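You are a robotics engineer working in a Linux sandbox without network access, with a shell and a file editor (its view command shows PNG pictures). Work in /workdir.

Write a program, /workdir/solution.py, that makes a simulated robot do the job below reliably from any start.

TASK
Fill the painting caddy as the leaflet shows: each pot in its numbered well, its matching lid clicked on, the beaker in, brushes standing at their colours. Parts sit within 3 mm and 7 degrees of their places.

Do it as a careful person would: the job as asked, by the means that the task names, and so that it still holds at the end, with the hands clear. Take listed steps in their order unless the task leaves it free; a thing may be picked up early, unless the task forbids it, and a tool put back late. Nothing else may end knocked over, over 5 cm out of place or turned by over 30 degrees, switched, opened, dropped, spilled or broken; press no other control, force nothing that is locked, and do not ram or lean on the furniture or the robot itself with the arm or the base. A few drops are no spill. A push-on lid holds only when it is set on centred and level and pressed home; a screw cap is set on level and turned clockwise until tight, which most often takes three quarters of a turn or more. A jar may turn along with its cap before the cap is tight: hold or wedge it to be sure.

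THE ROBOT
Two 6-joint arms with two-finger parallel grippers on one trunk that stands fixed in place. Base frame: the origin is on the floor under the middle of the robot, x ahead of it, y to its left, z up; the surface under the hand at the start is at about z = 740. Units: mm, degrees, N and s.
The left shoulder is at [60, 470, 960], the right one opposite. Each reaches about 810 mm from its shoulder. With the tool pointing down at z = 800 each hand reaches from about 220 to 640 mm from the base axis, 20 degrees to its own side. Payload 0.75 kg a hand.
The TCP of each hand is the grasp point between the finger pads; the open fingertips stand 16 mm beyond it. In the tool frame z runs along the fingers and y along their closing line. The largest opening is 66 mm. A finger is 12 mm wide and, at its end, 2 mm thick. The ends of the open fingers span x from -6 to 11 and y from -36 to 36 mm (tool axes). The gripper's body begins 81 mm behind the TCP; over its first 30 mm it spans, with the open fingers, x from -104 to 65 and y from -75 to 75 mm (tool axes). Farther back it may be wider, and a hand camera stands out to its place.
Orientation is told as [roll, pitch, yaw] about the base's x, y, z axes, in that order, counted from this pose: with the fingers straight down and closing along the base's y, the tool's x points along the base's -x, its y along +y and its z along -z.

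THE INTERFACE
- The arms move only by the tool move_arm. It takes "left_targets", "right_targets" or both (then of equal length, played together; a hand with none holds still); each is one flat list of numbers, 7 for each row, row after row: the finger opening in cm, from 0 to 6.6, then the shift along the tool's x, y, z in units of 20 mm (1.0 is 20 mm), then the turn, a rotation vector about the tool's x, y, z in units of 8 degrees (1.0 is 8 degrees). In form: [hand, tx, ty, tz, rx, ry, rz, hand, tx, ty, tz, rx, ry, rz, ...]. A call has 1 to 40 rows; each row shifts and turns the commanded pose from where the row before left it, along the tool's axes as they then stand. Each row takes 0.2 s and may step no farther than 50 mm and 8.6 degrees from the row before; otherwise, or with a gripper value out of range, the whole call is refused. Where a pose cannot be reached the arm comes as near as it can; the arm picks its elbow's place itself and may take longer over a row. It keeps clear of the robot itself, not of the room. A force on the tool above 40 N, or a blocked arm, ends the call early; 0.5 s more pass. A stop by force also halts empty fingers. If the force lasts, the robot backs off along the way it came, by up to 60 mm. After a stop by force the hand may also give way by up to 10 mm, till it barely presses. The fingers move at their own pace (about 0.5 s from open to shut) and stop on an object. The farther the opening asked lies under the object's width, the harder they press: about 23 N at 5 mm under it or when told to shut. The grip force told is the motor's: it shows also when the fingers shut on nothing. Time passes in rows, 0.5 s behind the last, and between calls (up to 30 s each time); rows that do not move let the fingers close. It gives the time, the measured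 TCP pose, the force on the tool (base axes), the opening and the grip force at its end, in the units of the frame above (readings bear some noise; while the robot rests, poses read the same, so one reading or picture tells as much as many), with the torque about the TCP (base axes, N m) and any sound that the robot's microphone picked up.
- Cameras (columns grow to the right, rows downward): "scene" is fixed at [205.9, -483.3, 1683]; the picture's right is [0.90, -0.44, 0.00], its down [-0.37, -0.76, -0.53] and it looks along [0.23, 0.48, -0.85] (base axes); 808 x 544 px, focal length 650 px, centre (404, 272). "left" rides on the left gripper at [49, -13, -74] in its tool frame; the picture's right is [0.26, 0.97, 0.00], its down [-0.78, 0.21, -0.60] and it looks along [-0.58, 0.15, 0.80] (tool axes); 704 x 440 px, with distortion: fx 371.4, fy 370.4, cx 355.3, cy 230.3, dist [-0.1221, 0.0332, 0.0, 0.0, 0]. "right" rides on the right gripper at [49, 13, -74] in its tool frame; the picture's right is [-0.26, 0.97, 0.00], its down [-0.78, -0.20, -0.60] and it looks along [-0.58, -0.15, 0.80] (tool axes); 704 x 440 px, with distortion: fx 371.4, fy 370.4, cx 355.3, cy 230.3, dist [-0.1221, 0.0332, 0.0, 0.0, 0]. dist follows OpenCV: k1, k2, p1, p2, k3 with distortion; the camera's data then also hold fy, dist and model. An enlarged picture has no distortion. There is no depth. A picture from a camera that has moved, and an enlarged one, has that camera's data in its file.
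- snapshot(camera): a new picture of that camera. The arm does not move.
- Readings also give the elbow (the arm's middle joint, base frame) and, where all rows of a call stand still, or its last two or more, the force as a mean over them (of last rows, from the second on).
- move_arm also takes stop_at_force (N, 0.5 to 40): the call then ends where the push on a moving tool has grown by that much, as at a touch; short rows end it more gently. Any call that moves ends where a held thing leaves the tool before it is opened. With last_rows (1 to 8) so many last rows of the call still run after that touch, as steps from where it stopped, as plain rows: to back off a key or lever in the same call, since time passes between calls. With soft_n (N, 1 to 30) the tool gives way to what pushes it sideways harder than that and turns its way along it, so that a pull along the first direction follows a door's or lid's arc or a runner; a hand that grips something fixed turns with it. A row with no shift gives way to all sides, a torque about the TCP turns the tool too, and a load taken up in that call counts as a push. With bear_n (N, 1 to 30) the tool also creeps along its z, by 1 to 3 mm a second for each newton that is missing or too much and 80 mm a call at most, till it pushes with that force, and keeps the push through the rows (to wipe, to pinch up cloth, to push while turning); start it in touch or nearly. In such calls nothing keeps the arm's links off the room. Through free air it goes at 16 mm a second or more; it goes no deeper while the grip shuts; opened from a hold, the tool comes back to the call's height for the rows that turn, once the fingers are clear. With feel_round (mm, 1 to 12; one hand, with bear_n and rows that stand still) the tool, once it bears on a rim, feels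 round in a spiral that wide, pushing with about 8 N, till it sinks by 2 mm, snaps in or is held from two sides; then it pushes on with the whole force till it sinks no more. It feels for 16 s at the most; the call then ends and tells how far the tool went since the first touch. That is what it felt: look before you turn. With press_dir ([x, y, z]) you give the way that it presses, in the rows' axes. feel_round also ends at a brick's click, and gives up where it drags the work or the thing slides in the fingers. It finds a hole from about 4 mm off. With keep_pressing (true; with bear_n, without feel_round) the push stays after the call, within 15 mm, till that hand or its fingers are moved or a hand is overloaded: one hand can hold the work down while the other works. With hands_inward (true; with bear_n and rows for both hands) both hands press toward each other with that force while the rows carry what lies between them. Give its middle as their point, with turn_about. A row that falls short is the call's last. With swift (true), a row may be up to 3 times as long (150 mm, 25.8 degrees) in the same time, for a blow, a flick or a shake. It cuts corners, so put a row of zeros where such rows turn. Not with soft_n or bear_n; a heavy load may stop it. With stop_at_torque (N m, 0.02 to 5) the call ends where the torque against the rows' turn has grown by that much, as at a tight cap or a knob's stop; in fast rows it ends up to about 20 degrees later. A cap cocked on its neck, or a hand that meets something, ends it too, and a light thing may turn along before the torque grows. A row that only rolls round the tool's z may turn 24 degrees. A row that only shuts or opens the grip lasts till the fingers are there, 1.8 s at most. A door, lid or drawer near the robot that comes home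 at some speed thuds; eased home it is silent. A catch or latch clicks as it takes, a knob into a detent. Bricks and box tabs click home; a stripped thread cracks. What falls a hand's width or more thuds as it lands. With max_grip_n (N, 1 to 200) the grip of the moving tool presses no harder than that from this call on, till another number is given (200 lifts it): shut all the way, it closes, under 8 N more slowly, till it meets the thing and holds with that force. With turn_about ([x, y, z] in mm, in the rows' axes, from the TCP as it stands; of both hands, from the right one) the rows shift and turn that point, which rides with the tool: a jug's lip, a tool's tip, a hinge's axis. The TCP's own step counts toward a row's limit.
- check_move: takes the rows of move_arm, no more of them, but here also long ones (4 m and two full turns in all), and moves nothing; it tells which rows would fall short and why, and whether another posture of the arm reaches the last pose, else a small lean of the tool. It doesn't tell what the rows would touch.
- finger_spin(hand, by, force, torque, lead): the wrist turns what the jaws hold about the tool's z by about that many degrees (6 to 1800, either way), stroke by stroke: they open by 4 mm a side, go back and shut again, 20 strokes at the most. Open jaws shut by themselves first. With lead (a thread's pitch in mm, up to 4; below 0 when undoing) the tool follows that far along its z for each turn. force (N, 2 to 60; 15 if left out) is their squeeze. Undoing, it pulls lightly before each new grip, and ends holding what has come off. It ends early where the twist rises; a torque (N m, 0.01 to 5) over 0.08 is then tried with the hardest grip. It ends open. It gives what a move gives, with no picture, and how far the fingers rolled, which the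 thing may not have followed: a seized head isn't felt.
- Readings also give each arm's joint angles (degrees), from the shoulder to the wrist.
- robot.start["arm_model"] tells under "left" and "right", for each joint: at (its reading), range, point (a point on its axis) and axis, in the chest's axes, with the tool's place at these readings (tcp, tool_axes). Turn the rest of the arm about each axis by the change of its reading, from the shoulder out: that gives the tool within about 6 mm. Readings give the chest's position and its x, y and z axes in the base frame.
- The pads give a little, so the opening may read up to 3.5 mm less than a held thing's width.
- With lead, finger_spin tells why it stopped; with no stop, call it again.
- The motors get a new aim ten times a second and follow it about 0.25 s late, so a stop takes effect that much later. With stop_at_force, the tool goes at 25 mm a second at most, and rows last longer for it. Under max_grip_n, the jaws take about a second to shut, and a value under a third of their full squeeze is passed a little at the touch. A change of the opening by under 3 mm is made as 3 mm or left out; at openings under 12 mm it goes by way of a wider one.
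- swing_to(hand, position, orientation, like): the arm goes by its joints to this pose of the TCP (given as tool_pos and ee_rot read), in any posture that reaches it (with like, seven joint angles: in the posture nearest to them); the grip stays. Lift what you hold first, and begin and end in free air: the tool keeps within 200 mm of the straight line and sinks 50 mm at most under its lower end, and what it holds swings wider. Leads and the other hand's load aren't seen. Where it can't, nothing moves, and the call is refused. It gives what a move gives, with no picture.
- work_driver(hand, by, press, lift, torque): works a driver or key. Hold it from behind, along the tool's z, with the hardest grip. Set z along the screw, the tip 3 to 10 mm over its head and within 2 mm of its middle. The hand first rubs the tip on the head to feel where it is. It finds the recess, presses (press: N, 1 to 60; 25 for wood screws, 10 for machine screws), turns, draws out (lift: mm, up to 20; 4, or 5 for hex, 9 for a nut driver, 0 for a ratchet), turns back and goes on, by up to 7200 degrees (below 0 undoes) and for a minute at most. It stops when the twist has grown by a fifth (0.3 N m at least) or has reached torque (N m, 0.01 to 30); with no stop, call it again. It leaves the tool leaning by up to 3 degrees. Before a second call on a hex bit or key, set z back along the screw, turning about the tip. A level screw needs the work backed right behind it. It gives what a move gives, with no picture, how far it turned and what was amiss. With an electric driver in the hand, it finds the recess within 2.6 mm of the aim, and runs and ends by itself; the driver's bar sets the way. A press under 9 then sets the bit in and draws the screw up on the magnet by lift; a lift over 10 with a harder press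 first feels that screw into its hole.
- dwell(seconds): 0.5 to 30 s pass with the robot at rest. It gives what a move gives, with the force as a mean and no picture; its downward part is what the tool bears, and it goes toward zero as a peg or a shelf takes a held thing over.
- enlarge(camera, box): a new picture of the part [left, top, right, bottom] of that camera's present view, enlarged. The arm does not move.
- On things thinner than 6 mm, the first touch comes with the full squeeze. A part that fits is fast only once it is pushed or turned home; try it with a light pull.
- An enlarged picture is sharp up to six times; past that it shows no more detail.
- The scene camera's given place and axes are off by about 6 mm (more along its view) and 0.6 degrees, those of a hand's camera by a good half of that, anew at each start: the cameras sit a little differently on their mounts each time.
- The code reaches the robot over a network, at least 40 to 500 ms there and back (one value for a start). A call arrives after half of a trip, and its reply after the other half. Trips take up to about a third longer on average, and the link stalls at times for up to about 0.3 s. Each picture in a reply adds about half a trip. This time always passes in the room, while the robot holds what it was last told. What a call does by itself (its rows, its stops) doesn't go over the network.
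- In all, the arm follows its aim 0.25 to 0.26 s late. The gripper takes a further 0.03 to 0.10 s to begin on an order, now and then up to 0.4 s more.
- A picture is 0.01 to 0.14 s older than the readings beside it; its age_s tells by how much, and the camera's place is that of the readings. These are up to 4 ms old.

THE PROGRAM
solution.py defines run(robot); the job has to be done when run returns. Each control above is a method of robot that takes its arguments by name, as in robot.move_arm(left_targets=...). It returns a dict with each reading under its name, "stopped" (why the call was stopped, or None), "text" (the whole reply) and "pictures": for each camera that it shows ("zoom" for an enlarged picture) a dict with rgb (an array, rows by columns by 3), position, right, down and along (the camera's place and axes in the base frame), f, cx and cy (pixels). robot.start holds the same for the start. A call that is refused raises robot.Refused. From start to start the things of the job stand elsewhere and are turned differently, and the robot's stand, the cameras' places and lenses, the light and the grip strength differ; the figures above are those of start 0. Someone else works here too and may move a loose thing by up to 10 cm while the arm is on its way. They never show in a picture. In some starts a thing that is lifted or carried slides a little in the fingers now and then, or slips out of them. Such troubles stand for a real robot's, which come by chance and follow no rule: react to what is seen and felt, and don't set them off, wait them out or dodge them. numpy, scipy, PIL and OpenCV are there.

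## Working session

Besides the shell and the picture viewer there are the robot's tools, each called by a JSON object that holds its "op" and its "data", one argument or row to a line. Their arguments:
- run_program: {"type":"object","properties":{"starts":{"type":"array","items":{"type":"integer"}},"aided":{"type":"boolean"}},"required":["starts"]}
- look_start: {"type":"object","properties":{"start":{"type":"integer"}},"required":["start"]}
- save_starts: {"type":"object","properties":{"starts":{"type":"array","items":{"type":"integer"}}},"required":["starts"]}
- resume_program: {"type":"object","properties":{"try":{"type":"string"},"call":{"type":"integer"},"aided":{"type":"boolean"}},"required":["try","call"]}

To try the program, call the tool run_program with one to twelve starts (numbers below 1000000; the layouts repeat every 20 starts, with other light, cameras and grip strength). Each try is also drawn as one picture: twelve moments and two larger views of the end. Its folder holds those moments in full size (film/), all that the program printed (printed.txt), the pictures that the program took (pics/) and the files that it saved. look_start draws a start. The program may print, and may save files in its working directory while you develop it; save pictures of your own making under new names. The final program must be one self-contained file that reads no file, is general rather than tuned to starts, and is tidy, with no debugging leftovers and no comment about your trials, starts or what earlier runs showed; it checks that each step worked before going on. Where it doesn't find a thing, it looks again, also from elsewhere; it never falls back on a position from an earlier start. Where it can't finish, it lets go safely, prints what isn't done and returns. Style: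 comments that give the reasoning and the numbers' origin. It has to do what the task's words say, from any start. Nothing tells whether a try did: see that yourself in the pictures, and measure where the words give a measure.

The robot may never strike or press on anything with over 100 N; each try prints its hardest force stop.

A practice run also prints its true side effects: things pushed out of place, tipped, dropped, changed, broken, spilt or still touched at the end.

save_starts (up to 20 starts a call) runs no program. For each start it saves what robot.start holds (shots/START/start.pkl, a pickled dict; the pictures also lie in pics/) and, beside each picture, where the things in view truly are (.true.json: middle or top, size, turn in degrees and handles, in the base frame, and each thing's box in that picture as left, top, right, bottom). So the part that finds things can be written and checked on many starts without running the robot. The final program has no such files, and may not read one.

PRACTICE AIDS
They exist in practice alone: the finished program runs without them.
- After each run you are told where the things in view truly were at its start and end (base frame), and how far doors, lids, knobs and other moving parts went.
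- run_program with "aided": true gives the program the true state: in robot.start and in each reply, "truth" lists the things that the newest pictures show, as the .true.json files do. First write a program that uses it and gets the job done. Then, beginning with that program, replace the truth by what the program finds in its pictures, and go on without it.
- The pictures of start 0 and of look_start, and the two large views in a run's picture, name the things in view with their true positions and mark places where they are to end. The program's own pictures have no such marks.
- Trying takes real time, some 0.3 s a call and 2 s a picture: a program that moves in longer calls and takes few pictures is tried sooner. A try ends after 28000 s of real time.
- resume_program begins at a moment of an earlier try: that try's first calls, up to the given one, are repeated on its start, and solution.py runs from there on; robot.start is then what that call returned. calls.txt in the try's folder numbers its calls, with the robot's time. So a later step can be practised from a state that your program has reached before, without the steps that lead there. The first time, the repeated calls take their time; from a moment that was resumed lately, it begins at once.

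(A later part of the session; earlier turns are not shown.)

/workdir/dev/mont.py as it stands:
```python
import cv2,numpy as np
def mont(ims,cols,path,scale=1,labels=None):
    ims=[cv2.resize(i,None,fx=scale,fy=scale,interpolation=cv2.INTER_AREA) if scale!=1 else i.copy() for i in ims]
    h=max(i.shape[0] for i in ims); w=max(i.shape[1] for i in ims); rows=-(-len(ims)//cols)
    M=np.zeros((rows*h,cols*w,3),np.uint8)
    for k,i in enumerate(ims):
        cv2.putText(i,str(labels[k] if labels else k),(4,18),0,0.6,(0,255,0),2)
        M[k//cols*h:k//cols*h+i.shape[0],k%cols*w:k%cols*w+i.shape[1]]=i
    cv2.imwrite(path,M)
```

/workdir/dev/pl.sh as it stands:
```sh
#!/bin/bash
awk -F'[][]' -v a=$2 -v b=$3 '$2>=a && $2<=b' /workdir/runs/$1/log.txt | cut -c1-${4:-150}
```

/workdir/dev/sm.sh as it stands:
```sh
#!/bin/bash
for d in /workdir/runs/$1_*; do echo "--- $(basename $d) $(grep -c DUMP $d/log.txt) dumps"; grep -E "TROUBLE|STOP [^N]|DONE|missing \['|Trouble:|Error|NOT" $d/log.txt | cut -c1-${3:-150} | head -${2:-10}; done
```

{"op": "run_program", "data": {
  "starts": [3029,3030,3031,3032,3033,3034,3035,3036,3037,3039,3041,3046]
}}

```text
start 3029: the program ran to its end; ended at 1275 s after 779 calls; force stops 0; side effects: none; picture: runs/036_start3029/film.png
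truly, at the start (base frame, mm): painting caddy middle [575.0, 106.0, 764.0], turned -114.0 degrees; yellow paint pot middle [621.0, 428.0, 758.0], turned -60.0 degrees; orange paint pot middle [410.0, 390.0, 758.0], turned -71.0 degrees; red paint pot middle [631.0, 534.0, 758.0], turned -43.0 degrees; pink paint pot middle [369.0, 211.0, 758.0], turned -153.0 degrees; purple paint pot middle [526.0, 569.0, 758.0], turned -89.0 degrees; blue paint pot middle [544.0, 457.0, 758.0], turned -59.0 degrees; green paint pot middle [426.0, 334.0, 758.0], turned -109.0 degrees; black paint pot middle [573.0, 362.0, 758.0], turned -60.0 degrees; rinse beaker middle [696.0, 393.0, 775.0], turned -99.0 degrees; teal class brush middle [483.0, -338.0, 756.0], turned -99.0 degrees; white class brush middle [477.0, -381.0, 756.0], turned -99.0 degrees; orange class brush middle [490.0, -293.0, 756.0], turned -99.0 degrees; yellow pot lid middle [532.0, -193.0, 745.0], turned -83.0 degrees; orange pot lid middle [670.0, -123.0, 745.0], turned -78.0 degrees; red pot lid middle [417.0, -119.0, 745.0], turned -121.0 degrees
truly, at the end (base frame, mm): painting caddy middle [575.0, 106.0, 764.0], turned -114.0 degrees; yellow paint pot middle [666.0, 206.0, 774.0], turned -66.0 degrees; orange paint pot middle [643.0, 155.0, 774.0], turned -87.0 degrees; red paint pot middle [620.0, 103.0, 774.0], turned -68.0 degrees; pink paint pot middle [598.0, 52.0, 774.0], turned -152.0 degrees; purple paint pot middle [603.0, 233.0, 774.0], turned -124.0 degrees; blue paint pot middle [581.0, 182.0, 774.0], turned -91.0 degrees; green paint pot middle [557.0, 131.0, 774.0], turned -108.0 degrees; black paint pot middle [535.0, 80.0, 774.0], turned -73.0 degrees; rinse beaker middle [501.0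, 12.0, 791.0], turned -139.0 degrees; teal class brush middle [588.0, 7.0, 836.0], turned -40.0 degrees; white class brush middle [576.0, -21.0, 836.0], turned -67.0 degrees; orange class brush middle [564.0, -49.0, 836.0], turned -38.0 degrees; yellow pot lid middle [666.0, 206.0, 790.0], turned -28.0 degrees; orange pot lid middle [643.0, 155.0, 790.0], turned 3.0 degrees; red pot lid middle [620.0, 103.0, 790.0], turned -64.0 degrees
The caddy is filled.

start 3030: the program ran to its end; ended at 1240 s after 812 calls; force stops 0; side effects: none; picture: runs/036_start3030/film.png
truly, at the start (base frame, mm): painting caddy middle [628.0, 90.0, 764.0], turned -91.0 degrees; yellow paint pot middle [545.0, 383.0, 758.0], turned -77.0 degrees; orange paint pot middle [443.0, 460.0, 758.0], turned -118.0 degrees; red paint pot middle [580.0, 527.0, 758.0], turned -34.0 degrees; pink paint pot middle [449.0, 217.0, 758.0], turned -127.0 degrees; purple paint pot middle [343.0, 469.0, 758.0], turned -132.0 degrees; blue paint pot middle [618.0, 450.0, 758.0], turned -84.0 degrees; green paint pot middle [450.0, 368.0, 758.0], turned -143.0 degrees; black paint pot middle [492.0, 307.0, 758.0], turned -74.0 degrees; rinse beaker middle [766.0, 301.0, 775.0], turned -98.0 degrees; teal class brush middle [560.0, -314.0, 756.0], turned -121.0 degrees; white class brush middle [538.0, -352.0, 756.0], turned -121.0 degrees; orange class brush middle [583.0, -276.0, 756.0], turned -121.0 degrees; yellow pot lid middle [503.0, -56.0, 745.0], turned -71.0 degrees; orange pot lid middle [679.0, -111.0, 745.0], turned -83.0 degrees; red pot lid middle [328.0, -35.0, 745.0], turned -84.0 degrees
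truly, at the end (base frame, mm): painting caddy middle [605.0, 100.0, 764.0], turned -102.0 degrees; yellow paint pot middle [673.0, 216.0, 774.0], turned -88.0 degrees; orange paint pot middle [661.0, 162.0, 774.0], turned -130.0 degrees; red paint pot middle [650.0, 107.0, 774.0], turned -60.0 degrees; pink paint pot middle [638.0, 52.0, 774.0], turned -118.0 degrees; purple paint pot middle [608.0, 230.0, 774.0], turned -157.0 degrees; blue paint pot middle [596.0, 176.0, 774.0], turned -96.0 degrees; green paint pot middle [583.0, 121.0, 774.0], turned -178.0 degrees; black paint pot middle [571.0, 66.0, 774.0], turned -106.0 degrees; rinse beaker middle [551.0, -7.0, 791.0], turned -128.0 degrees; teal class brush middle [637.0, 5.0, 836.0], turned -23.0 degrees; white class brush middle [631.0, -24.0, 836.0], turned -65.0 degrees; orange class brush middle [625.0, -54.0, 836.0], turned -38.0 degrees; yellow pot lid middle [673.0, 216.0, 790.0], turned -36.0 degrees; orange pot lid middle [661.0, 162.0, 790.0], turned -20.0 degrees; red pot lid middle [650.0, 107.0, 790.0], turned -35.0 degrees
A step has not worked: the red pot does not go in.
A step has not worked: the pink pot is not in the fingers as it should be.
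A step has not worked: the pink pot is not in the fingers as it should be.
The caddy is filled.

start 3031: the program ran to its end; ended at 1009 s after 717 calls; force stops 0; side effects: none; picture: runs/036_start3031/film.png
truly, at the start (base frame, mm): painting caddy middle [605.0, 101.0, 764.0], turned -70.0 degrees; yellow paint pot middle [531.0, 386.0, 758.0], turned -78.0 degrees; orange paint pot middle [410.0, 423.0, 758.0], turned -78.0 degrees; red paint pot middle [600.0, 521.0, 758.0], turned -69.0 degrees; pink paint pot middle [394.0, 310.0, 758.0], turned -117.0 degrees; purple paint pot middle [350.0, 501.0, 758.0], turned -101.0 degrees; blue paint pot middle [679.0, 435.0, 758.0], turned -88.0 degrees; green paint pot middle [594.0, 433.0, 758.0], turned -152.0 degrees; black paint pot middle [551.0, 323.0, 758.0], turned -51.0 degrees; rinse beaker middle [644.0, 326.0, 775.0], turned -88.0 degrees; teal class brush middle [427.0, -314.0, 756.0], turned -123.0 degrees; white class brush middle [403.0, -351.0, 756.0], turned -123.0 degrees; orange class brush middle [452.0, -277.0, 756.0], turned -123.0 degrees; yellow pot lid middle [401.0, -55.0, 745.0], turned -98.0 degrees; orange pot lid middle [690.0, -117.0, 745.0], turned -86.0 degrees; red pot lid middle [345.0, -28.0, 745.0], turned -91.0 degrees
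truly, at the end (base frame, mm): painting caddy middle [576.0, 85.0, 764.0], turned -80.0 degrees; yellow paint pot middle [595.0, 219.0, 774.0], turned -75.0 degrees; orange paint pot middle [605.0, 163.0, 774.0], turned -97.0 degrees; red paint pot middle [614.0, 108.0, 774.0], turned -122.0 degrees; pink paint pot middle [625.0, 53.0, 774.0], turned -144.0 degrees; purple paint pot middle [529.0, 207.0, 774.0], turned -138.0 degrees; blue paint pot middle [538.0, 152.0, 774.0], turned -131.0 degrees; green paint pot middle [547.0, 97.0, 774.0], turned 174.0 degrees; black paint pot middle [557.0, 41.0, 774.0], turned -75.0 degrees; rinse beaker middle [566.0, -34.0, 791.0], turned -119.0 degrees; teal class brush middle [642.0, 9.0, 836.0], turned -38.0 degrees; white class brush middle [647.0, -20.0, 836.0], turned -66.0 degrees; orange class brush middle [652.0, -50.0, 836.0], turned -41.0 degrees; yellow pot lid middle [595.0, 219.0, 790.0], turned -64.0 degrees; orange pot lid middle [605.0, 163.0, 790.0], turned -37.0 degrees; red pot lid middle [614.0, 108.0, 790.0], turned -64.0 degrees
The caddy is filled.

start 3032: the program ran to its end; ended at 996 s after 688 calls; force stops 0; side effects: none; picture: runs/036_start3032/film.png
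truly, at the start (base frame, mm): painting caddy middle [559.0, 91.0, 764.0], turned -98.0 degrees; yellow paint pot middle [539.0, 377.0, 758.0], turned -45.0 degrees; orange paint pot middle [390.0, 341.0, 758.0], turned -97.0 degrees; red paint pot middle [626.0, 422.0, 758.0], turned -19.0 degrees; pink paint pot middle [380.0, 251.0, 758.0], turned -158.0 degrees; purple paint pot middle [512.0, 558.0, 758.0], turned -125.0 degrees; blue paint pot middle [499.0, 443.0, 758.0], turned -94.0 degrees; green paint pot middle [427.0, 415.0, 758.0], turned -94.0 degrees; black paint pot middle [481.0, 354.0, 758.0], turned -88.0 degrees; rinse beaker middle [709.0, 383.0, 775.0], turned -117.0 degrees; teal class brush middle [465.0, -315.0, 756.0], turned -76.0 degrees; white class brush middle [476.0, -357.0, 756.0], turned -76.0 degrees; orange class brush middle [454.0, -271.0, 756.0], turned -76.0 degrees; yellow pot lid middle [540.0, -176.0, 745.0], turned -85.0 degrees; orange pot lid middle [664.0, -115.0, 745.0], turned -90.0 degrees; red pot lid middle [334.0, -50.0, 745.0], turned -80.0 degrees
truly, at the end (base frame, mm): painting caddy middle [559.0, 91.0, 764.0], turned -98.0 degrees; yellow paint pot middle [617.0, 213.0, 774.0], turned -61.0 degrees; orange paint pot middle [610.0, 157.0, 774.0], turned -120.0 degrees; red paint pot middle [602.0, 101.0, 774.0], turned -62.0 degrees; pink paint pot middle [595.0, 46.0, 774.0], turned -178.0 degrees; purple paint pot middle [550.0, 221.0, 774.0], turned -135.0 degrees; blue paint pot middle [543.0, 166.0, 774.0], turned -138.0 degrees; green paint pot middle [535.0, 111.0, 774.0], turned -139.0 degrees; black paint pot middle [528.0, 55.0, 774.0], turned -114.0 degrees; rinse beaker middle [514.0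, -20.0, 791.0], turned -157.0 degrees; teal class brush middle [600.0, 0.0, 836.0], turned -36.0 degrees; white class brush middle [595.0, -30.0, 836.0], turned -63.0 degrees; orange class brush middle [592.0, -60.0, 836.0], turned -36.0 degrees; yellow pot lid middle [617.0, 213.0, 790.0], turned -32.0 degrees; orange pot lid middle [610.0, 157.0, 790.0], turned -55.0 degrees; red pot lid middle [602.0, 101.0, 790.0], turned -67.0 degrees
The caddy is filled.

start 3033: the program ran to its end; ended at 1484 s after 831 calls; force stops 0; side effects: none; picture: runs/036_start3033/film.png
truly, at the start (base frame, mm): painting caddy middle [527.0, -16.0, 764.0], turned -90.0 degrees; yellow paint pot middle [568.0, 278.0, 758.0], turned -79.0 degrees; orange paint pot middle [368.0, 327.0, 758.0], turned -98.0 degrees; red paint pot middle [651.0, 404.0, 758.0], turned -85.0 degrees; pink paint pot middle [444.0, 190.0, 758.0], turned -108.0 degrees; purple paint pot middle [381.0, 441.0, 758.0], turned -67.0 degrees; blue paint pot middle [595.0, 401.0, 758.0], turned -68.0 degrees; green paint pot middle [464.0, 305.0, 758.0], turned -103.0 degrees; black paint pot middle [585.0, 190.0, 758.0], turned -104.0 degrees; rinse beaker middle [659.0, 148.0, 775.0], turned -54.0 degrees; teal class brush middle [572.0, -418.0, 756.0], turned -106.0 degrees; white class brush middle [561.0, -460.0, 756.0], turned -106.0 degrees; orange class brush middle [584.0, -375.0, 756.0], turned -106.0 degrees; yellow pot lid middle [520.0, -304.0, 745.0], turned -88.0 degrees; orange pot lid middle [648.0, -116.0, 745.0], turned -101.0 degrees; red pot lid middle [352.0, -100.0, 745.0], turned -59.0 degrees
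truly, at the end (base frame, mm): painting caddy middle [514.0, 1.0, 764.0], turned -100.0 degrees; yellow paint pot middle [577.0, 120.0, 774.0], turned -78.0 degrees; orange paint pot middle [568.0, 65.0, 774.0], turned -123.0 degrees; red paint pot middle [558.0, 10.0, 774.0], turned -137.0 degrees; pink paint pot middle [548.0, -45.0, 774.0], turned -118.0 degrees; purple paint pot middle [510.0, 131.0, 774.0], turned -115.0 degrees; blue paint pot middle [500.0, 76.0, 774.0], turned -118.0 degrees; green paint pot middle [491.0, 21.0, 774.0], turned -126.0 degrees; black paint pot middle [481.0, -34.0, 774.0], turned -127.0 degrees; rinse beaker middle [466.0, -108.0, 791.0], turned -82.0 degrees; teal class brush middle [552.0, -92.0, 836.0], turned -24.0 degrees; white class brush middle [546.0, -122.0, 836.0], turned -67.0 degrees; orange class brush middle [541.0, -151.0, 836.0], turned -13.0 degrees; yellow pot lid middle [577.0, 120.0, 790.0], turned -99.0 degrees; orange pot lid middle [568.0, 65.0, 790.0], turned -64.0 degrees; red pot lid middle [558.0, 10.0, 790.0], turned -54.0 degrees
The caddy is filled.

start 3034: the program ran to its end; ended at 1041 s after 797 calls; force stops 0; side effects: none; picture: runs/036_start3034/film.png
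truly, at the start (base frame, mm): painting caddy middle [598.0, 105.0, 764.0], turned -100.0 degrees; yellow paint pot middle [644.0, 426.0, 758.0], turned -58.0 degrees; orange paint pot middle [373.0, 335.0, 758.0], turned -138.0 degrees; red paint pot middle [524.0, 512.0, 758.0], turned -20.0 degrees; pink paint pot middle [402.0, 206.0, 758.0], turned -116.0 degrees; purple paint pot middle [416.0, 471.0, 758.0], turned -127.0 degrees; blue paint pot middle [584.0, 474.0, 758.0], turned -62.0 degrees; green paint pot middle [521.0, 441.0, 758.0], turned -90.0 degrees; black paint pot middle [475.0, 328.0, 758.0], turned -109.0 degrees; rinse beaker middle [600.0, 332.0, 775.0], turned -101.0 degrees; teal class brush middle [538.0, -349.0, 756.0], turned -90.0 degrees; white class brush middle [538.0, -393.0, 756.0], turned -90.0 degrees; orange class brush middle [538.0, -304.0, 756.0], turned -90.0 degrees; yellow pot lid middle [518.0, -184.0, 745.0], turned -92.0 degrees; orange pot lid middle [691.0, -120.0, 745.0], turned -93.0 degrees; red pot lid middle [362.0, -39.0, 745.0], turned -64.0 degrees
truly, at the end (base frame, mm): painting caddy middle [598.0, 105.0, 764.0], turned -100.0 degrees; yellow paint pot middle [661.0, 224.0, 774.0], turned -62.0 degrees; orange paint pot middle [652.0, 168.0, 774.0], turned -128.0 degrees; red paint pot middle [642.0, 114.0, 774.0], turned -41.0 degrees; pink paint pot middle [633.0, 58.0, 774.0], turned -97.0 degrees; purple paint pot middle [594.0, 236.0, 774.0], turned -150.0 degrees; blue paint pot middle [584.0, 180.0, 774.0], turned -49.0 degrees; green paint pot middle [574.0, 125.0, 774.0], turned -136.0 degrees; black paint pot middle [565.0, 70.0, 774.0], turned -99.0 degrees; rinse beaker middle [549.0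, -5.0, 791.0], turned -129.0 degrees; teal class brush middle [634.0, 12.0, 836.0], turned -24.0 degrees; white class brush middle [630.0, -18.0, 836.0], turned -64.0 degrees; orange class brush middle [625.0, -47.0, 836.0], turned -44.0 degrees; yellow pot lid middle [661.0, 224.0, 790.0], turned -38.0 degrees; orange pot lid middle [652.0, 168.0, 790.0], turned -68.0 degrees; red pot lid middle [642.0, 114.0, 790.0], turned -53.0 degrees
A step has not worked: the blue pot is no longer before the fingers.
The caddy is filled.

start 3035: the program ran to its end; ended at 1166 s after 796 calls; force stops 0; side effects: none; picture: runs/036_start3035/film.png
truly, at the start (base frame, mm): painting caddy middle [554.0, 104.0, 764.0], turned -83.0 degrees; yellow paint pot middle [546.0, 387.0, 758.0], turned -86.0 degrees; orange paint pot middle [407.0, 381.0, 758.0], turned -144.0 degrees; red paint pot middle [632.0, 538.0, 758.0], turned -26.0 degrees; pink paint pot middle [366.0, 263.0, 758.0], turned -124.0 degrees; purple paint pot middle [551.0, 534.0, 758.0], turned -118.0 degrees; blue paint pot middle [479.0, 466.0, 758.0], turned -48.0 degrees; green paint pot middle [440.0, 307.0, 758.0], turned -99.0 degrees; black paint pot middle [500.0, 319.0, 758.0], turned -99.0 degrees; rinse beaker middle [631.0, 369.0, 775.0], turned -55.0 degrees; teal class brush middle [588.0, -309.0, 756.0], turned -103.0 degrees; white class brush middle [579.0, -352.0, 756.0], turned -103.0 degrees; orange class brush middle [598.0, -265.0, 756.0], turned -103.0 degrees; yellow pot lid middle [418.0, -49.0, 745.0], turned -101.0 degrees; orange pot lid middle [666.0, -116.0, 745.0], turned -92.0 degrees; red pot lid middle [344.0, -50.0, 745.0], turned -65.0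 degrees
truly, at the end (base frame, mm): painting caddy middle [554.0, 104.0, 764.0], turned -83.0 degrees; yellow paint pot middle [580.0, 236.0, 774.0], turned -101.0 degrees; orange paint pot middle [587.0, 180.0, 774.0], turned -159.0 degrees; red paint pot middle [594.0, 124.0, 774.0], turned -64.0 degrees; pink paint pot middle [600.0, 69.0, 774.0], turned -126.0 degrees; purple paint pot middle [513.0, 228.0, 774.0], turned -140.0 degrees; blue paint pot middle [519.0, 173.0, 774.0], turned -95.0 degrees; green paint pot middle [526.0, 117.0, 774.0], turned -113.0 degrees; black paint pot middle [532.0, 61.0, 774.0], turned -122.0 degrees; rinse beaker middle [538.0, -14.0, 791.0], turned -97.0 degrees; teal class brush middle [616.0, 25.0, 836.0], turned -65.0 degrees; white class brush middle [619.0, -5.0, 836.0], turned -19.0 degrees; orange class brush middle [623.0, -35.0, 836.0], turned -37.0 degrees; yellow pot lid middle [580.0, 236.0, 790.0], turned -69.0 degrees; orange pot lid middle [587.0, 180.0, 790.0], turned -37.0 degrees; red pot lid middle [594.0, 124.0, 790.0], turned -43.0 degrees
The caddy is filled.

start 3036: the program ran to its end; ended at 986 s after 709 calls; force stops 0; side effects: none; picture: runs/036_start3036/film.png
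truly, at the start (base frame, mm): painting caddy middle [569.0, 96.0, 764.0], turned -103.0 degrees; yellow paint pot middle [619.0, 431.0, 758.0], turned -43.0 degrees; orange paint pot middle [401.0, 364.0, 758.0], turned -104.0 degrees; red paint pot middle [584.0, 524.0, 758.0], turned -35.0 degrees; pink paint pot middle [392.0, 267.0, 758.0], turned -121.0 degrees; purple paint pot middle [359.0, 519.0, 758.0], turned -95.0 degrees; blue paint pot middle [459.0, 449.0, 758.0], turned -59.0 degrees; green paint pot middle [456.0, 373.0, 758.0], turned -90.0 degrees; black paint pot middle [530.0, 348.0, 758.0], turned -99.0 degrees; rinse beaker middle [767.0, 347.0, 775.0], turned -68.0 degrees; teal class brush middle [590.0, -326.0, 756.0], turned -93.0 degrees; white class brush middle [588.0, -370.0, 756.0], turned -93.0 degrees; orange class brush middle [592.0, -281.0, 756.0], turned -93.0 degrees; yellow pot lid middle [536.0, -215.0, 745.0], turned -70.0 degrees; orange pot lid middle [668.0, -128.0, 745.0], turned -97.0 degrees; red pot lid middle [376.0, -63.0, 745.0], turned -94.0 degrees
truly, at the end (base frame, mm): painting caddy middle [569.0, 96.0, 764.0], turned -103.0 degrees; yellow paint pot middle [640.0, 210.0, 774.0], turned -63.0 degrees; orange paint pot middle [627.0, 156.0, 774.0], turned -98.0 degrees; red paint pot middle [614.0, 101.0, 774.0], turned -61.0 degrees; pink paint pot middle [601.0, 47.0, 774.0], turned -160.0 degrees; purple paint pot middle [574.0, 227.0, 774.0], turned -131.0 degrees; blue paint pot middle [561.0, 172.0, 774.0], turned -72.0 degrees; green paint pot middle [548.0, 117.0, 774.0], turned -128.0 degrees; black paint pot middle [535.0, 63.0, 774.0], turned -141.0 degrees; rinse beaker middle [514.0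, -10.0, 791.0], turned -105.0 degrees; teal class brush middle [600.0, 1.0, 836.0], turned -65.0 degrees; white class brush middle [593.0, -29.0, 836.0], turned -65.0 degrees; orange class brush middle [587.0, -58.0, 836.0], turned -71.0 degrees; yellow pot lid middle [640.0, 210.0, 790.0], turned -38.0 degrees; orange pot lid middle [627.0, 156.0, 790.0], turned -62.0 degrees; red pot lid middle [614.0, 101.0, 790.0], turned -98.0 degrees
A step has not worked: the blue lid is no longer before the fingers.
The caddy is filled.

start 3037: the program ran to its end; ended at 998 s after 677 calls; force stops 0; side effects: none; picture: runs/036_start3037/film.png
truly, at the start (base frame, mm): painting caddy middle [577.0, 86.0, 764.0], turned -87.0 degrees; yellow paint pot middle [557.0, 388.0, 758.0], turned -51.0 degrees; orange paint pot middle [432.0, 444.0, 758.0], turned -76.0 degrees; red paint pot middle [595.0, 538.0, 758.0], turned -18.0 degrees; pink paint pot middle [389.0, 277.0, 758.0], turned -138.0 degrees; purple paint pot middle [466.0, 508.0, 758.0], turned -79.0 degrees; blue paint pot middle [534.0, 462.0, 758.0], turned -72.0 degrees; green paint pot middle [455.0, 349.0, 758.0], turned -114.0 degrees; black paint pot middle [452.0, 236.0, 758.0], turned -108.0 degrees; rinse beaker middle [761.0, 356.0, 775.0], turned -63.0 degrees; teal class brush middle [558.0, -319.0, 756.0], turned -90.0 degrees; white class brush middle [557.0, -363.0, 756.0], turned -90.0 degrees; orange class brush middle [558.0, -274.0, 756.0], turned -90.0 degrees; yellow pot lid middle [514.0, -210.0, 745.0], turned -96.0 degrees; orange pot lid middle [674.0, -130.0, 745.0], turned -86.0 degrees; red pot lid middle [401.0, -128.0, 745.0], turned -106.0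 degrees
truly, at the end (base frame, mm): painting caddy middle [577.0, 86.0, 764.0], turned -87.0 degrees; yellow paint pot middle [611.0, 217.0, 774.0], turned -67.0 degrees; orange paint pot middle [615.0, 161.0, 774.0], turned -115.0 degrees; red paint pot middle [618.0, 104.0, 774.0], turned -73.0 degrees; pink paint pot middle [622.0, 48.0, 774.0], turned -159.0 degrees; purple paint pot middle [544.0, 212.0, 774.0], turned -113.0 degrees; blue paint pot middle [547.0, 157.0, 774.0], turned -104.0 degrees; green paint pot middle [551.0, 100.0, 774.0], turned -149.0 degrees; black paint pot middle [554.0, 45.0, 774.0], turned -135.0 degrees; rinse beaker middle [555.0, -32.0, 791.0], turned -99.0 degrees; teal class brush middle [635.0, 4.0, 836.0], turned -35.0 degrees; white class brush middle [637.0, -26.0, 836.0], turned -51.0 degrees; orange class brush middle [638.0, -56.0, 836.0], turned -40.0 degrees; yellow pot lid middle [611.0, 217.0, 790.0], turned -72.0 degrees; orange pot lid middle [615.0, 161.0, 790.0], turned -37.0 degrees; red pot lid middle [618.0, 104.0, 790.0], turned -94.0 degrees
The caddy is filled.

start 3039: the program ran to its end; ended at 1069 s after 762 calls; force stops 0; side effects: none; picture: runs/036_start3039/film.png
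truly, at the start (base frame, mm): painting caddy middle [626.0, 100.0, 764.0], turned -80.0 degrees; yellow paint pot middle [572.0, 387.0, 758.0], turned -80.0 degrees; orange paint pot middle [370.0, 465.0, 758.0], turned -74.0 degrees; red paint pot middle [575.0, 559.0, 758.0], turned -83.0 degrees; pink paint pot middle [392.0, 250.0, 758.0], turned -94.0 degrees; purple paint pot middle [388.0, 408.0, 758.0], turned -110.0 degrees; blue paint pot middle [547.0, 462.0, 758.0], turned -75.0 degrees; green paint pot middle [502.0, 380.0, 758.0], turned -95.0 degrees; black paint pot middle [448.0, 251.0, 758.0], turned -87.0 degrees; rinse beaker middle [664.0, 332.0, 775.0], turned -87.0 degrees; teal class brush middle [471.0, -338.0, 756.0], turned -88.0 degrees; white class brush middle [473.0, -382.0, 756.0], turned -88.0 degrees; orange class brush middle [470.0, -293.0, 756.0], turned -88.0 degrees; yellow pot lid middle [522.0, -186.0, 745.0], turned -106.0 degrees; orange pot lid middle [651.0, -131.0, 745.0], turned -90.0 degrees; red pot lid middle [397.0, -88.0, 745.0], turned -74.0 degrees
truly, at the end (base frame, mm): painting caddy middle [590.0, 96.0, 764.0], turned -95.0 degrees; yellow paint pot middle [644.0, 219.0, 774.0], turned -95.0 degrees; orange paint pot middle [639.0, 163.0, 774.0], turned -87.0 degrees; red paint pot middle [633.0, 108.0, 774.0], turned -138.0 degrees; pink paint pot middle [629.0, 52.0, 774.0], turned -113.0 degrees; purple paint pot middle [577.0, 226.0, 774.0], turned -126.0 degrees; blue paint pot middle [572.0, 170.0, 774.0], turned -119.0 degrees; green paint pot middle [566.0, 114.0, 774.0], turned -135.0 degrees; black paint pot middle [561.0, 59.0, 774.0], turned -112.0 degrees; rinse beaker middle [550.0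, -17.0, 791.0], turned -119.0 degrees; teal class brush middle [635.0, 5.0, 836.0], turned -39.0 degrees; white class brush middle [632.0, -24.0, 836.0], turned -68.0 degrees; orange class brush middle [629.0, -54.0, 836.0], turned -41.0 degrees; yellow pot lid middle [644.0, 219.0, 790.0], turned -42.0 degrees; orange pot lid middle [639.0, 163.0, 790.0], turned -61.0 degrees; red pot lid middle [633.0, 108.0, 790.0], turned -46.0 degrees
The caddy is filled.

start 3041: the program ran to its end; ended at 1301 s after 836 calls; force stops 0; side effects: none; picture: runs/036_start3041/film.png
truly, at the start (base frame, mm): painting caddy middle [587.0, 88.0, 764.0], turned -86.0 degrees; yellow paint pot middle [554.0, 396.0, 758.0], turned -89.0 degrees; orange paint pot middle [365.0, 422.0, 758.0], turned -115.0 degrees; red paint pot middle [458.0, 456.0, 758.0], turned -52.0 degrees; pink paint pot middle [381.0, 273.0, 758.0], turned -144.0 degrees; purple paint pot middle [599.0, 535.0, 758.0], turned -114.0 degrees; blue paint pot middle [588.0, 468.0, 758.0], turned -71.0 degrees; green paint pot middle [460.0, 366.0, 758.0], turned -136.0 degrees; black paint pot middle [508.0, 296.0, 758.0], turned -63.0 degrees; rinse beaker middle [618.0, 315.0, 775.0], turned -103.0 degrees; teal class brush middle [655.0, -314.0, 756.0], turned -120.0 degrees; white class brush middle [633.0, -352.0, 756.0], turned -120.0 degrees; orange class brush middle [678.0, -275.0, 756.0], turned -120.0 degrees; yellow pot lid middle [527.0, -227.0, 745.0], turned -91.0 degrees; orange pot lid middle [666.0, -120.0, 745.0], turned -81.0 degrees; red pot lid middle [443.0, -59.0, 745.0], turned -115.0 degrees
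truly, at the end (base frame, mm): painting caddy middle [581.0, 89.0, 764.0], turned -88.0 degrees; yellow paint pot middle [619.0, 219.0, 774.0], turned -106.0 degrees; orange paint pot middle [621.0, 162.0, 774.0], turned -150.0 degrees; red paint pot middle [622.0, 106.0, 774.0], turned -93.0 degrees; pink paint pot middle [624.0, 50.0, 774.0], turned -164.0 degrees; purple paint pot middle [552.0, 216.0, 774.0], turned -133.0 degrees; blue paint pot middle [552.0, 161.0, 774.0], turned -116.0 degrees; green paint pot middle [555.0, 104.0, 774.0], turned -157.0 degrees; black paint pot middle [556.0, 49.0, 774.0], turned -85.0 degrees; rinse beaker middle [554.0, -28.0, 791.0], turned -132.0 degrees; teal class brush middle [635.0, 5.0, 836.0], turned -36.0 degrees; white class brush middle [636.0, -25.0, 836.0], turned -40.0 degrees; orange class brush middle [637.0, -55.0, 836.0], turned -41.0 degrees; yellow pot lid middle [619.0, 219.0, 790.0], turned -34.0 degrees; orange pot lid middle [621.0, 162.0, 790.0], turned -46.0 degrees; red pot lid middle [622.0, 106.0, 790.0], turned -106.0 degrees
The caddy is filled.

start 3046: the program ran to its end; ended at 1056 s after 794 calls; force stops 0; side effects: none; picture: runs/036_start3046/film.png
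truly, at the start (base frame, mm): painting caddy middle [607.0, 103.0, 764.0], turned -100.0 degrees; yellow paint pot middle [561.0, 396.0, 758.0], turned -81.0 degrees; orange paint pot middle [407.0, 358.0, 758.0], turned -96.0 degrees; red paint pot middle [632.0, 527.0, 758.0], turned -57.0 degrees; pink paint pot middle [355.0, 243.0, 758.0], turned -136.0 degrees; purple paint pot middle [399.0, 478.0, 758.0], turned -78.0 degrees; blue paint pot middle [541.0, 494.0, 758.0], turned -26.0 degrees; green paint pot middle [340.0, 341.0, 758.0], turned -147.0 degrees; black paint pot middle [441.0, 294.0, 758.0], turned -118.0 degrees; rinse beaker middle [768.0, 297.0, 775.0], turned -105.0 degrees; teal class brush middle [683.0, -337.0, 756.0], turned -87.0 degrees; white class brush middle [685.0, -381.0, 756.0], turned -87.0 degrees; orange class brush middle [680.0, -292.0, 756.0], turned -87.0 degrees; yellow pot lid middle [535.0, -213.0, 745.0], turned -94.0 degrees; orange pot lid middle [657.0, -109.0, 745.0], turned -67.0 degrees; red pot lid middle [391.0, -22.0, 745.0], turned -55.0 degrees
truly, at the end (base frame, mm): painting caddy middle [607.0, 103.0, 764.0], turned -100.0 degrees; yellow paint pot middle [671.0, 222.0, 774.0], turned -95.0 degrees; orange paint pot middle [662.0, 167.0, 774.0], turned -92.0 degrees; red paint pot middle [651.0, 112.0, 774.0], turned -82.0 degrees; pink paint pot middle [642.0, 57.0, 774.0], turned -120.0 degrees; purple paint pot middle [604.0, 234.0, 774.0], turned -90.0 degrees; blue paint pot middle [594.0, 179.0, 774.0], turned -43.0 degrees; green paint pot middle [585.0, 123.0, 774.0], turned -171.0 degrees; black paint pot middle [575.0, 68.0, 774.0], turned -146.0 degrees; rinse beaker middle [558.0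, -6.0, 791.0], turned -135.0 degrees; teal class brush middle [644.0, 9.0, 836.0], turned -65.0 degrees; white class brush middle [639.0, -20.0, 836.0], turned -36.0 degrees; orange class brush middle [634.0, -49.0, 836.0], turned -9.0 degrees; yellow pot lid middle [671.0, 222.0, 790.0], turned -35.0 degrees; orange pot lid middle [662.0, 167.0, 790.0], turned -47.0 degrees; red pot lid middle [651.0, 112.0, 790.0], turned -45.0 degrees
The caddy is filled.
```

```bash
cd /workdir; bash dev/sm.sh 036 12 170 | grep -v "DONE \[\]"
```

```text
--- 036_start3029 21 dumps
--- 036_start3030 21 dumps
[191] TROUBLE the red pot does not go in
[257] TROUBLE the pink pot is not in the fingers as it should be
[278] TROUBLE the pink pot is not in the fingers as it should be
--- 036_start3031 21 dumps
--- 036_start3032 21 dumps
--- 036_start3033 21 dumps
--- 036_start3034 21 dumps
[223] TROUBLE the blue pot is no longer before the fingers
--- 036_start3035 21 dumps
--- 036_start3036 21 dumps
[413] TROUBLE the blue lid is no longer before the fingers
--- 036_start3037 21 dumps
--- 036_start3039 21 dumps
--- 036_start3041 21 dumps
--- 036_start3046 21 dumps
```

```bash
cd /workdir; bash dev/pl.sh 036_start3030 140 310 125 | grep -v "caddy_in\|hover\|close\|shut\|DUMP" | head -50
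```

```text
[143]   check orange pot 74 76 [-0.41  0.42  0.32 -0.12 -0.36  0.  ] orange
[143] ===== red pot
[146] fetch red pot [  6.29  33.26 111.97   0.    -5.23  -0.  ] [-35.32  58.52  54.81  23.82  30.33 -35.24]
[158]   hold 67 86 -3 -16 [ 0.13 -0.29  0.29 -0.6  -0.14 -0.  ] 30.6
[162]   ready [ 0.42 -0.36 -0.19]
[163]   pushed 1 [ 0.91 -0.71  5.7 ] [-16.   10.5   7.5] 30.6 False
[164]   pushed 5 [ 1.22 -0.94  5.3 ] [-6.1  2.9 14.3] 30.6 False
[167]   hold 63 86 -3 -16 [-1.16  0.36  0.14  0.77  2.02 -0.  ] 30.6
[170]   ready [0.33 0.04 1.  ]
[171]   pushed 1 [ 2.21 -0.6   7.12] [-13.7   8.3   8.8] 30.6 False
[174]   hold 59 86 -3 -16 [-0.83  0.35  0.21  0.76  1.23 -0.  ] 30.6
[180]   ready [ 0.19  0.26 -0.83]
[181]   pushed 1 [ 2.28 -1.3   6.8 ] [-16.   10.6   8.6] 30.6 False
[184]   hold 58 90 -3 -16 [-2.05  1.    0.21  2.09  4.42  0.  ] 30.6
[187]   ready [ 0.   -0.34  0.59]
[189]   pushed 1 [ 3.54 -1.7   8.99] [-10.36   8.47  10.93] 30.6 False
[191] TROUBLE the red pot does not go in
[197]   hold 53 91 -3 -16 [-1.64  0.93  0.24  1.91  2.46  0.  ] 30.6
[199]   pushed 1.5 [-0.64 -0.55  0.61] [0.6 1.8 5.6] 30.6 False
[202] ===== red pot
[205] fetch red pot [-33.62  34.31 109.8    0.    -4.11  -0.  ] [-35.32  58.52  54.81  23.82  30.33 -35.24]
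[217]   hold 64 86 -3 -16 [-0.29 -0.2   0.13 -0.59 -0.02  0.  ] 30.6
[224]   ready [-0.01 -0.51 -0.31]
[225]   pushed 1 [ 1.39 -0.91  6.43] [-14.5   9.    7.7] 30.6 False
[228]   hold 66 86 -3 -16 [-0.7   0.28  0.12  0.46  1.08 -0.  ] 30.6
[235]   ready [-0.02 -0.07 -1.1 ]
[236]   pushed 1 [-1.25  0.17 -2.4 ] [-11.3   8.    3.1] 30.6 False
[237]   pushed 3 [-0.03 -0.35  1.03] [-9.2  7.2  8.1] 30.6 False
[242]   check red pot 73 76 [ 0.56 -0.66  0.13 -0.2  -0.38 -0.  ] red
[242] ===== pink pot
[245] fetch pink pot [-33.25  30.13 130.98   0.   -31.11  -0.  ] [-40.36  60.05  57.06  46.18  20.51 -56.97]
[257]   hold 49 91 -3 -16 [-0.67  0.15 -0.04  0.11 -1.19 -0.  ] 30.4
[257] TROUBLE the pink pot is not in the fingers as it should be
[262]   hold 76 88 0 0 [-0.42  0.37 -0.41 -0.14 -0.46 -0.  ] 30.4
[264]   pushed 1.5 [-0.25  0.91 -0.17] [-5.7  4.8  4.4] 30.4 False
[267] ===== pink pot
[269] fetch pink pot [-41.36  38.78 108.05   0.   -16.83  -0.  ] [-40.36  60.05  57.06  46.18  20.51 -56.97]
[278]   hold 49 91 -3 -16 [-0.39 -0.2  -1.72  0.46  4.79  0.  ] 30.6
[278] TROUBLE the pink pot is not in the fingers as it should be
[283]   hold 72 90 -3 -16 [-0.18  0.08 -0.33 -0.01 -0.4  -0.  ] 30.6
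[285]   pushed 1.5 [-0.29 -1.11  0.07] [-5.7  3.8  5. ] 30.6 False
[288] ===== pink pot
[290] fetch pink pot [-41.51  38.91 107.64   0.   -16.55  -0.  ] [-40.36  60.05  57.06  46.18  20.51 -56.97]
[300]   hold 54 90 -3 -16 [ 0.32 -0.25 -0.57  0.02 -0.62  0.  ] 30.6
[304]   ready [0.2  0.13 0.62]
[305]   pushed 1 [ 0.54 -0.24  5.46] [-3.7  1.8  9.2] 30.6 False
[306]   pushed 5 [ 0.12 -0.37  3.  ] [-3.5  2.2  3.2] 30.6 False
[307]   pushed 3 [-0.1  -0.21  0.53] [-7.7  5.7  7.7] 30.6 False
```

```bash
cd /workdir; ls; ls src; wc -l src/*; cat dev/sh2.py; ls runs 2>/dev/null | tail -20
```

```text
dev
pics
runs
shots
solution.py
src
start0
tmp
10_geometry.py
20_arm.py
30_camera.py
40_caddy.py
50_things.py
60_room.py
70_cell.py
80_job.py
90_job.py
   125 src/10_geometry.py
   291 src/20_arm.py
   176 src/30_camera.py
   180 src/40_caddy.py
   294 src/50_things.py
    48 src/60_room.py
   253 src/70_cell.py
   470 src/80_job.py
   392 src/90_job.py
  2229 total
import sys,base,cv2,re,show
from mont import mont
S=[]; cache={}
for a in sys.argv[3:]:
    run,ns=a.split(':'); 
    if run not in cache: cache[run]=show.shots(run)
    for n in ns.split(','): S+=[(run[-4:]+' '+s[0],s[1]) for s in cache[run] if s[0].split(' ')[0]==n]
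mont([cv2.resize(base.img(s[1]),(704,440),interpolation=cv2.INTER_AREA) for s in S],int(sys.argv[1]),'/workdir/tmp/m.png',float(sys.argv[2]),[s[0] for s in S])
033_start3023
033_start3024
033_start3025
033_start3026
033_start3027
033_start3028
034_start3015
035_start3022
036_start3029
036_start3030
036_start3031
036_start3032
036_start3033
036_start3034
036_start3035
036_start3036
036_start3037
036_start3039
036_start3041
036_start3046
```

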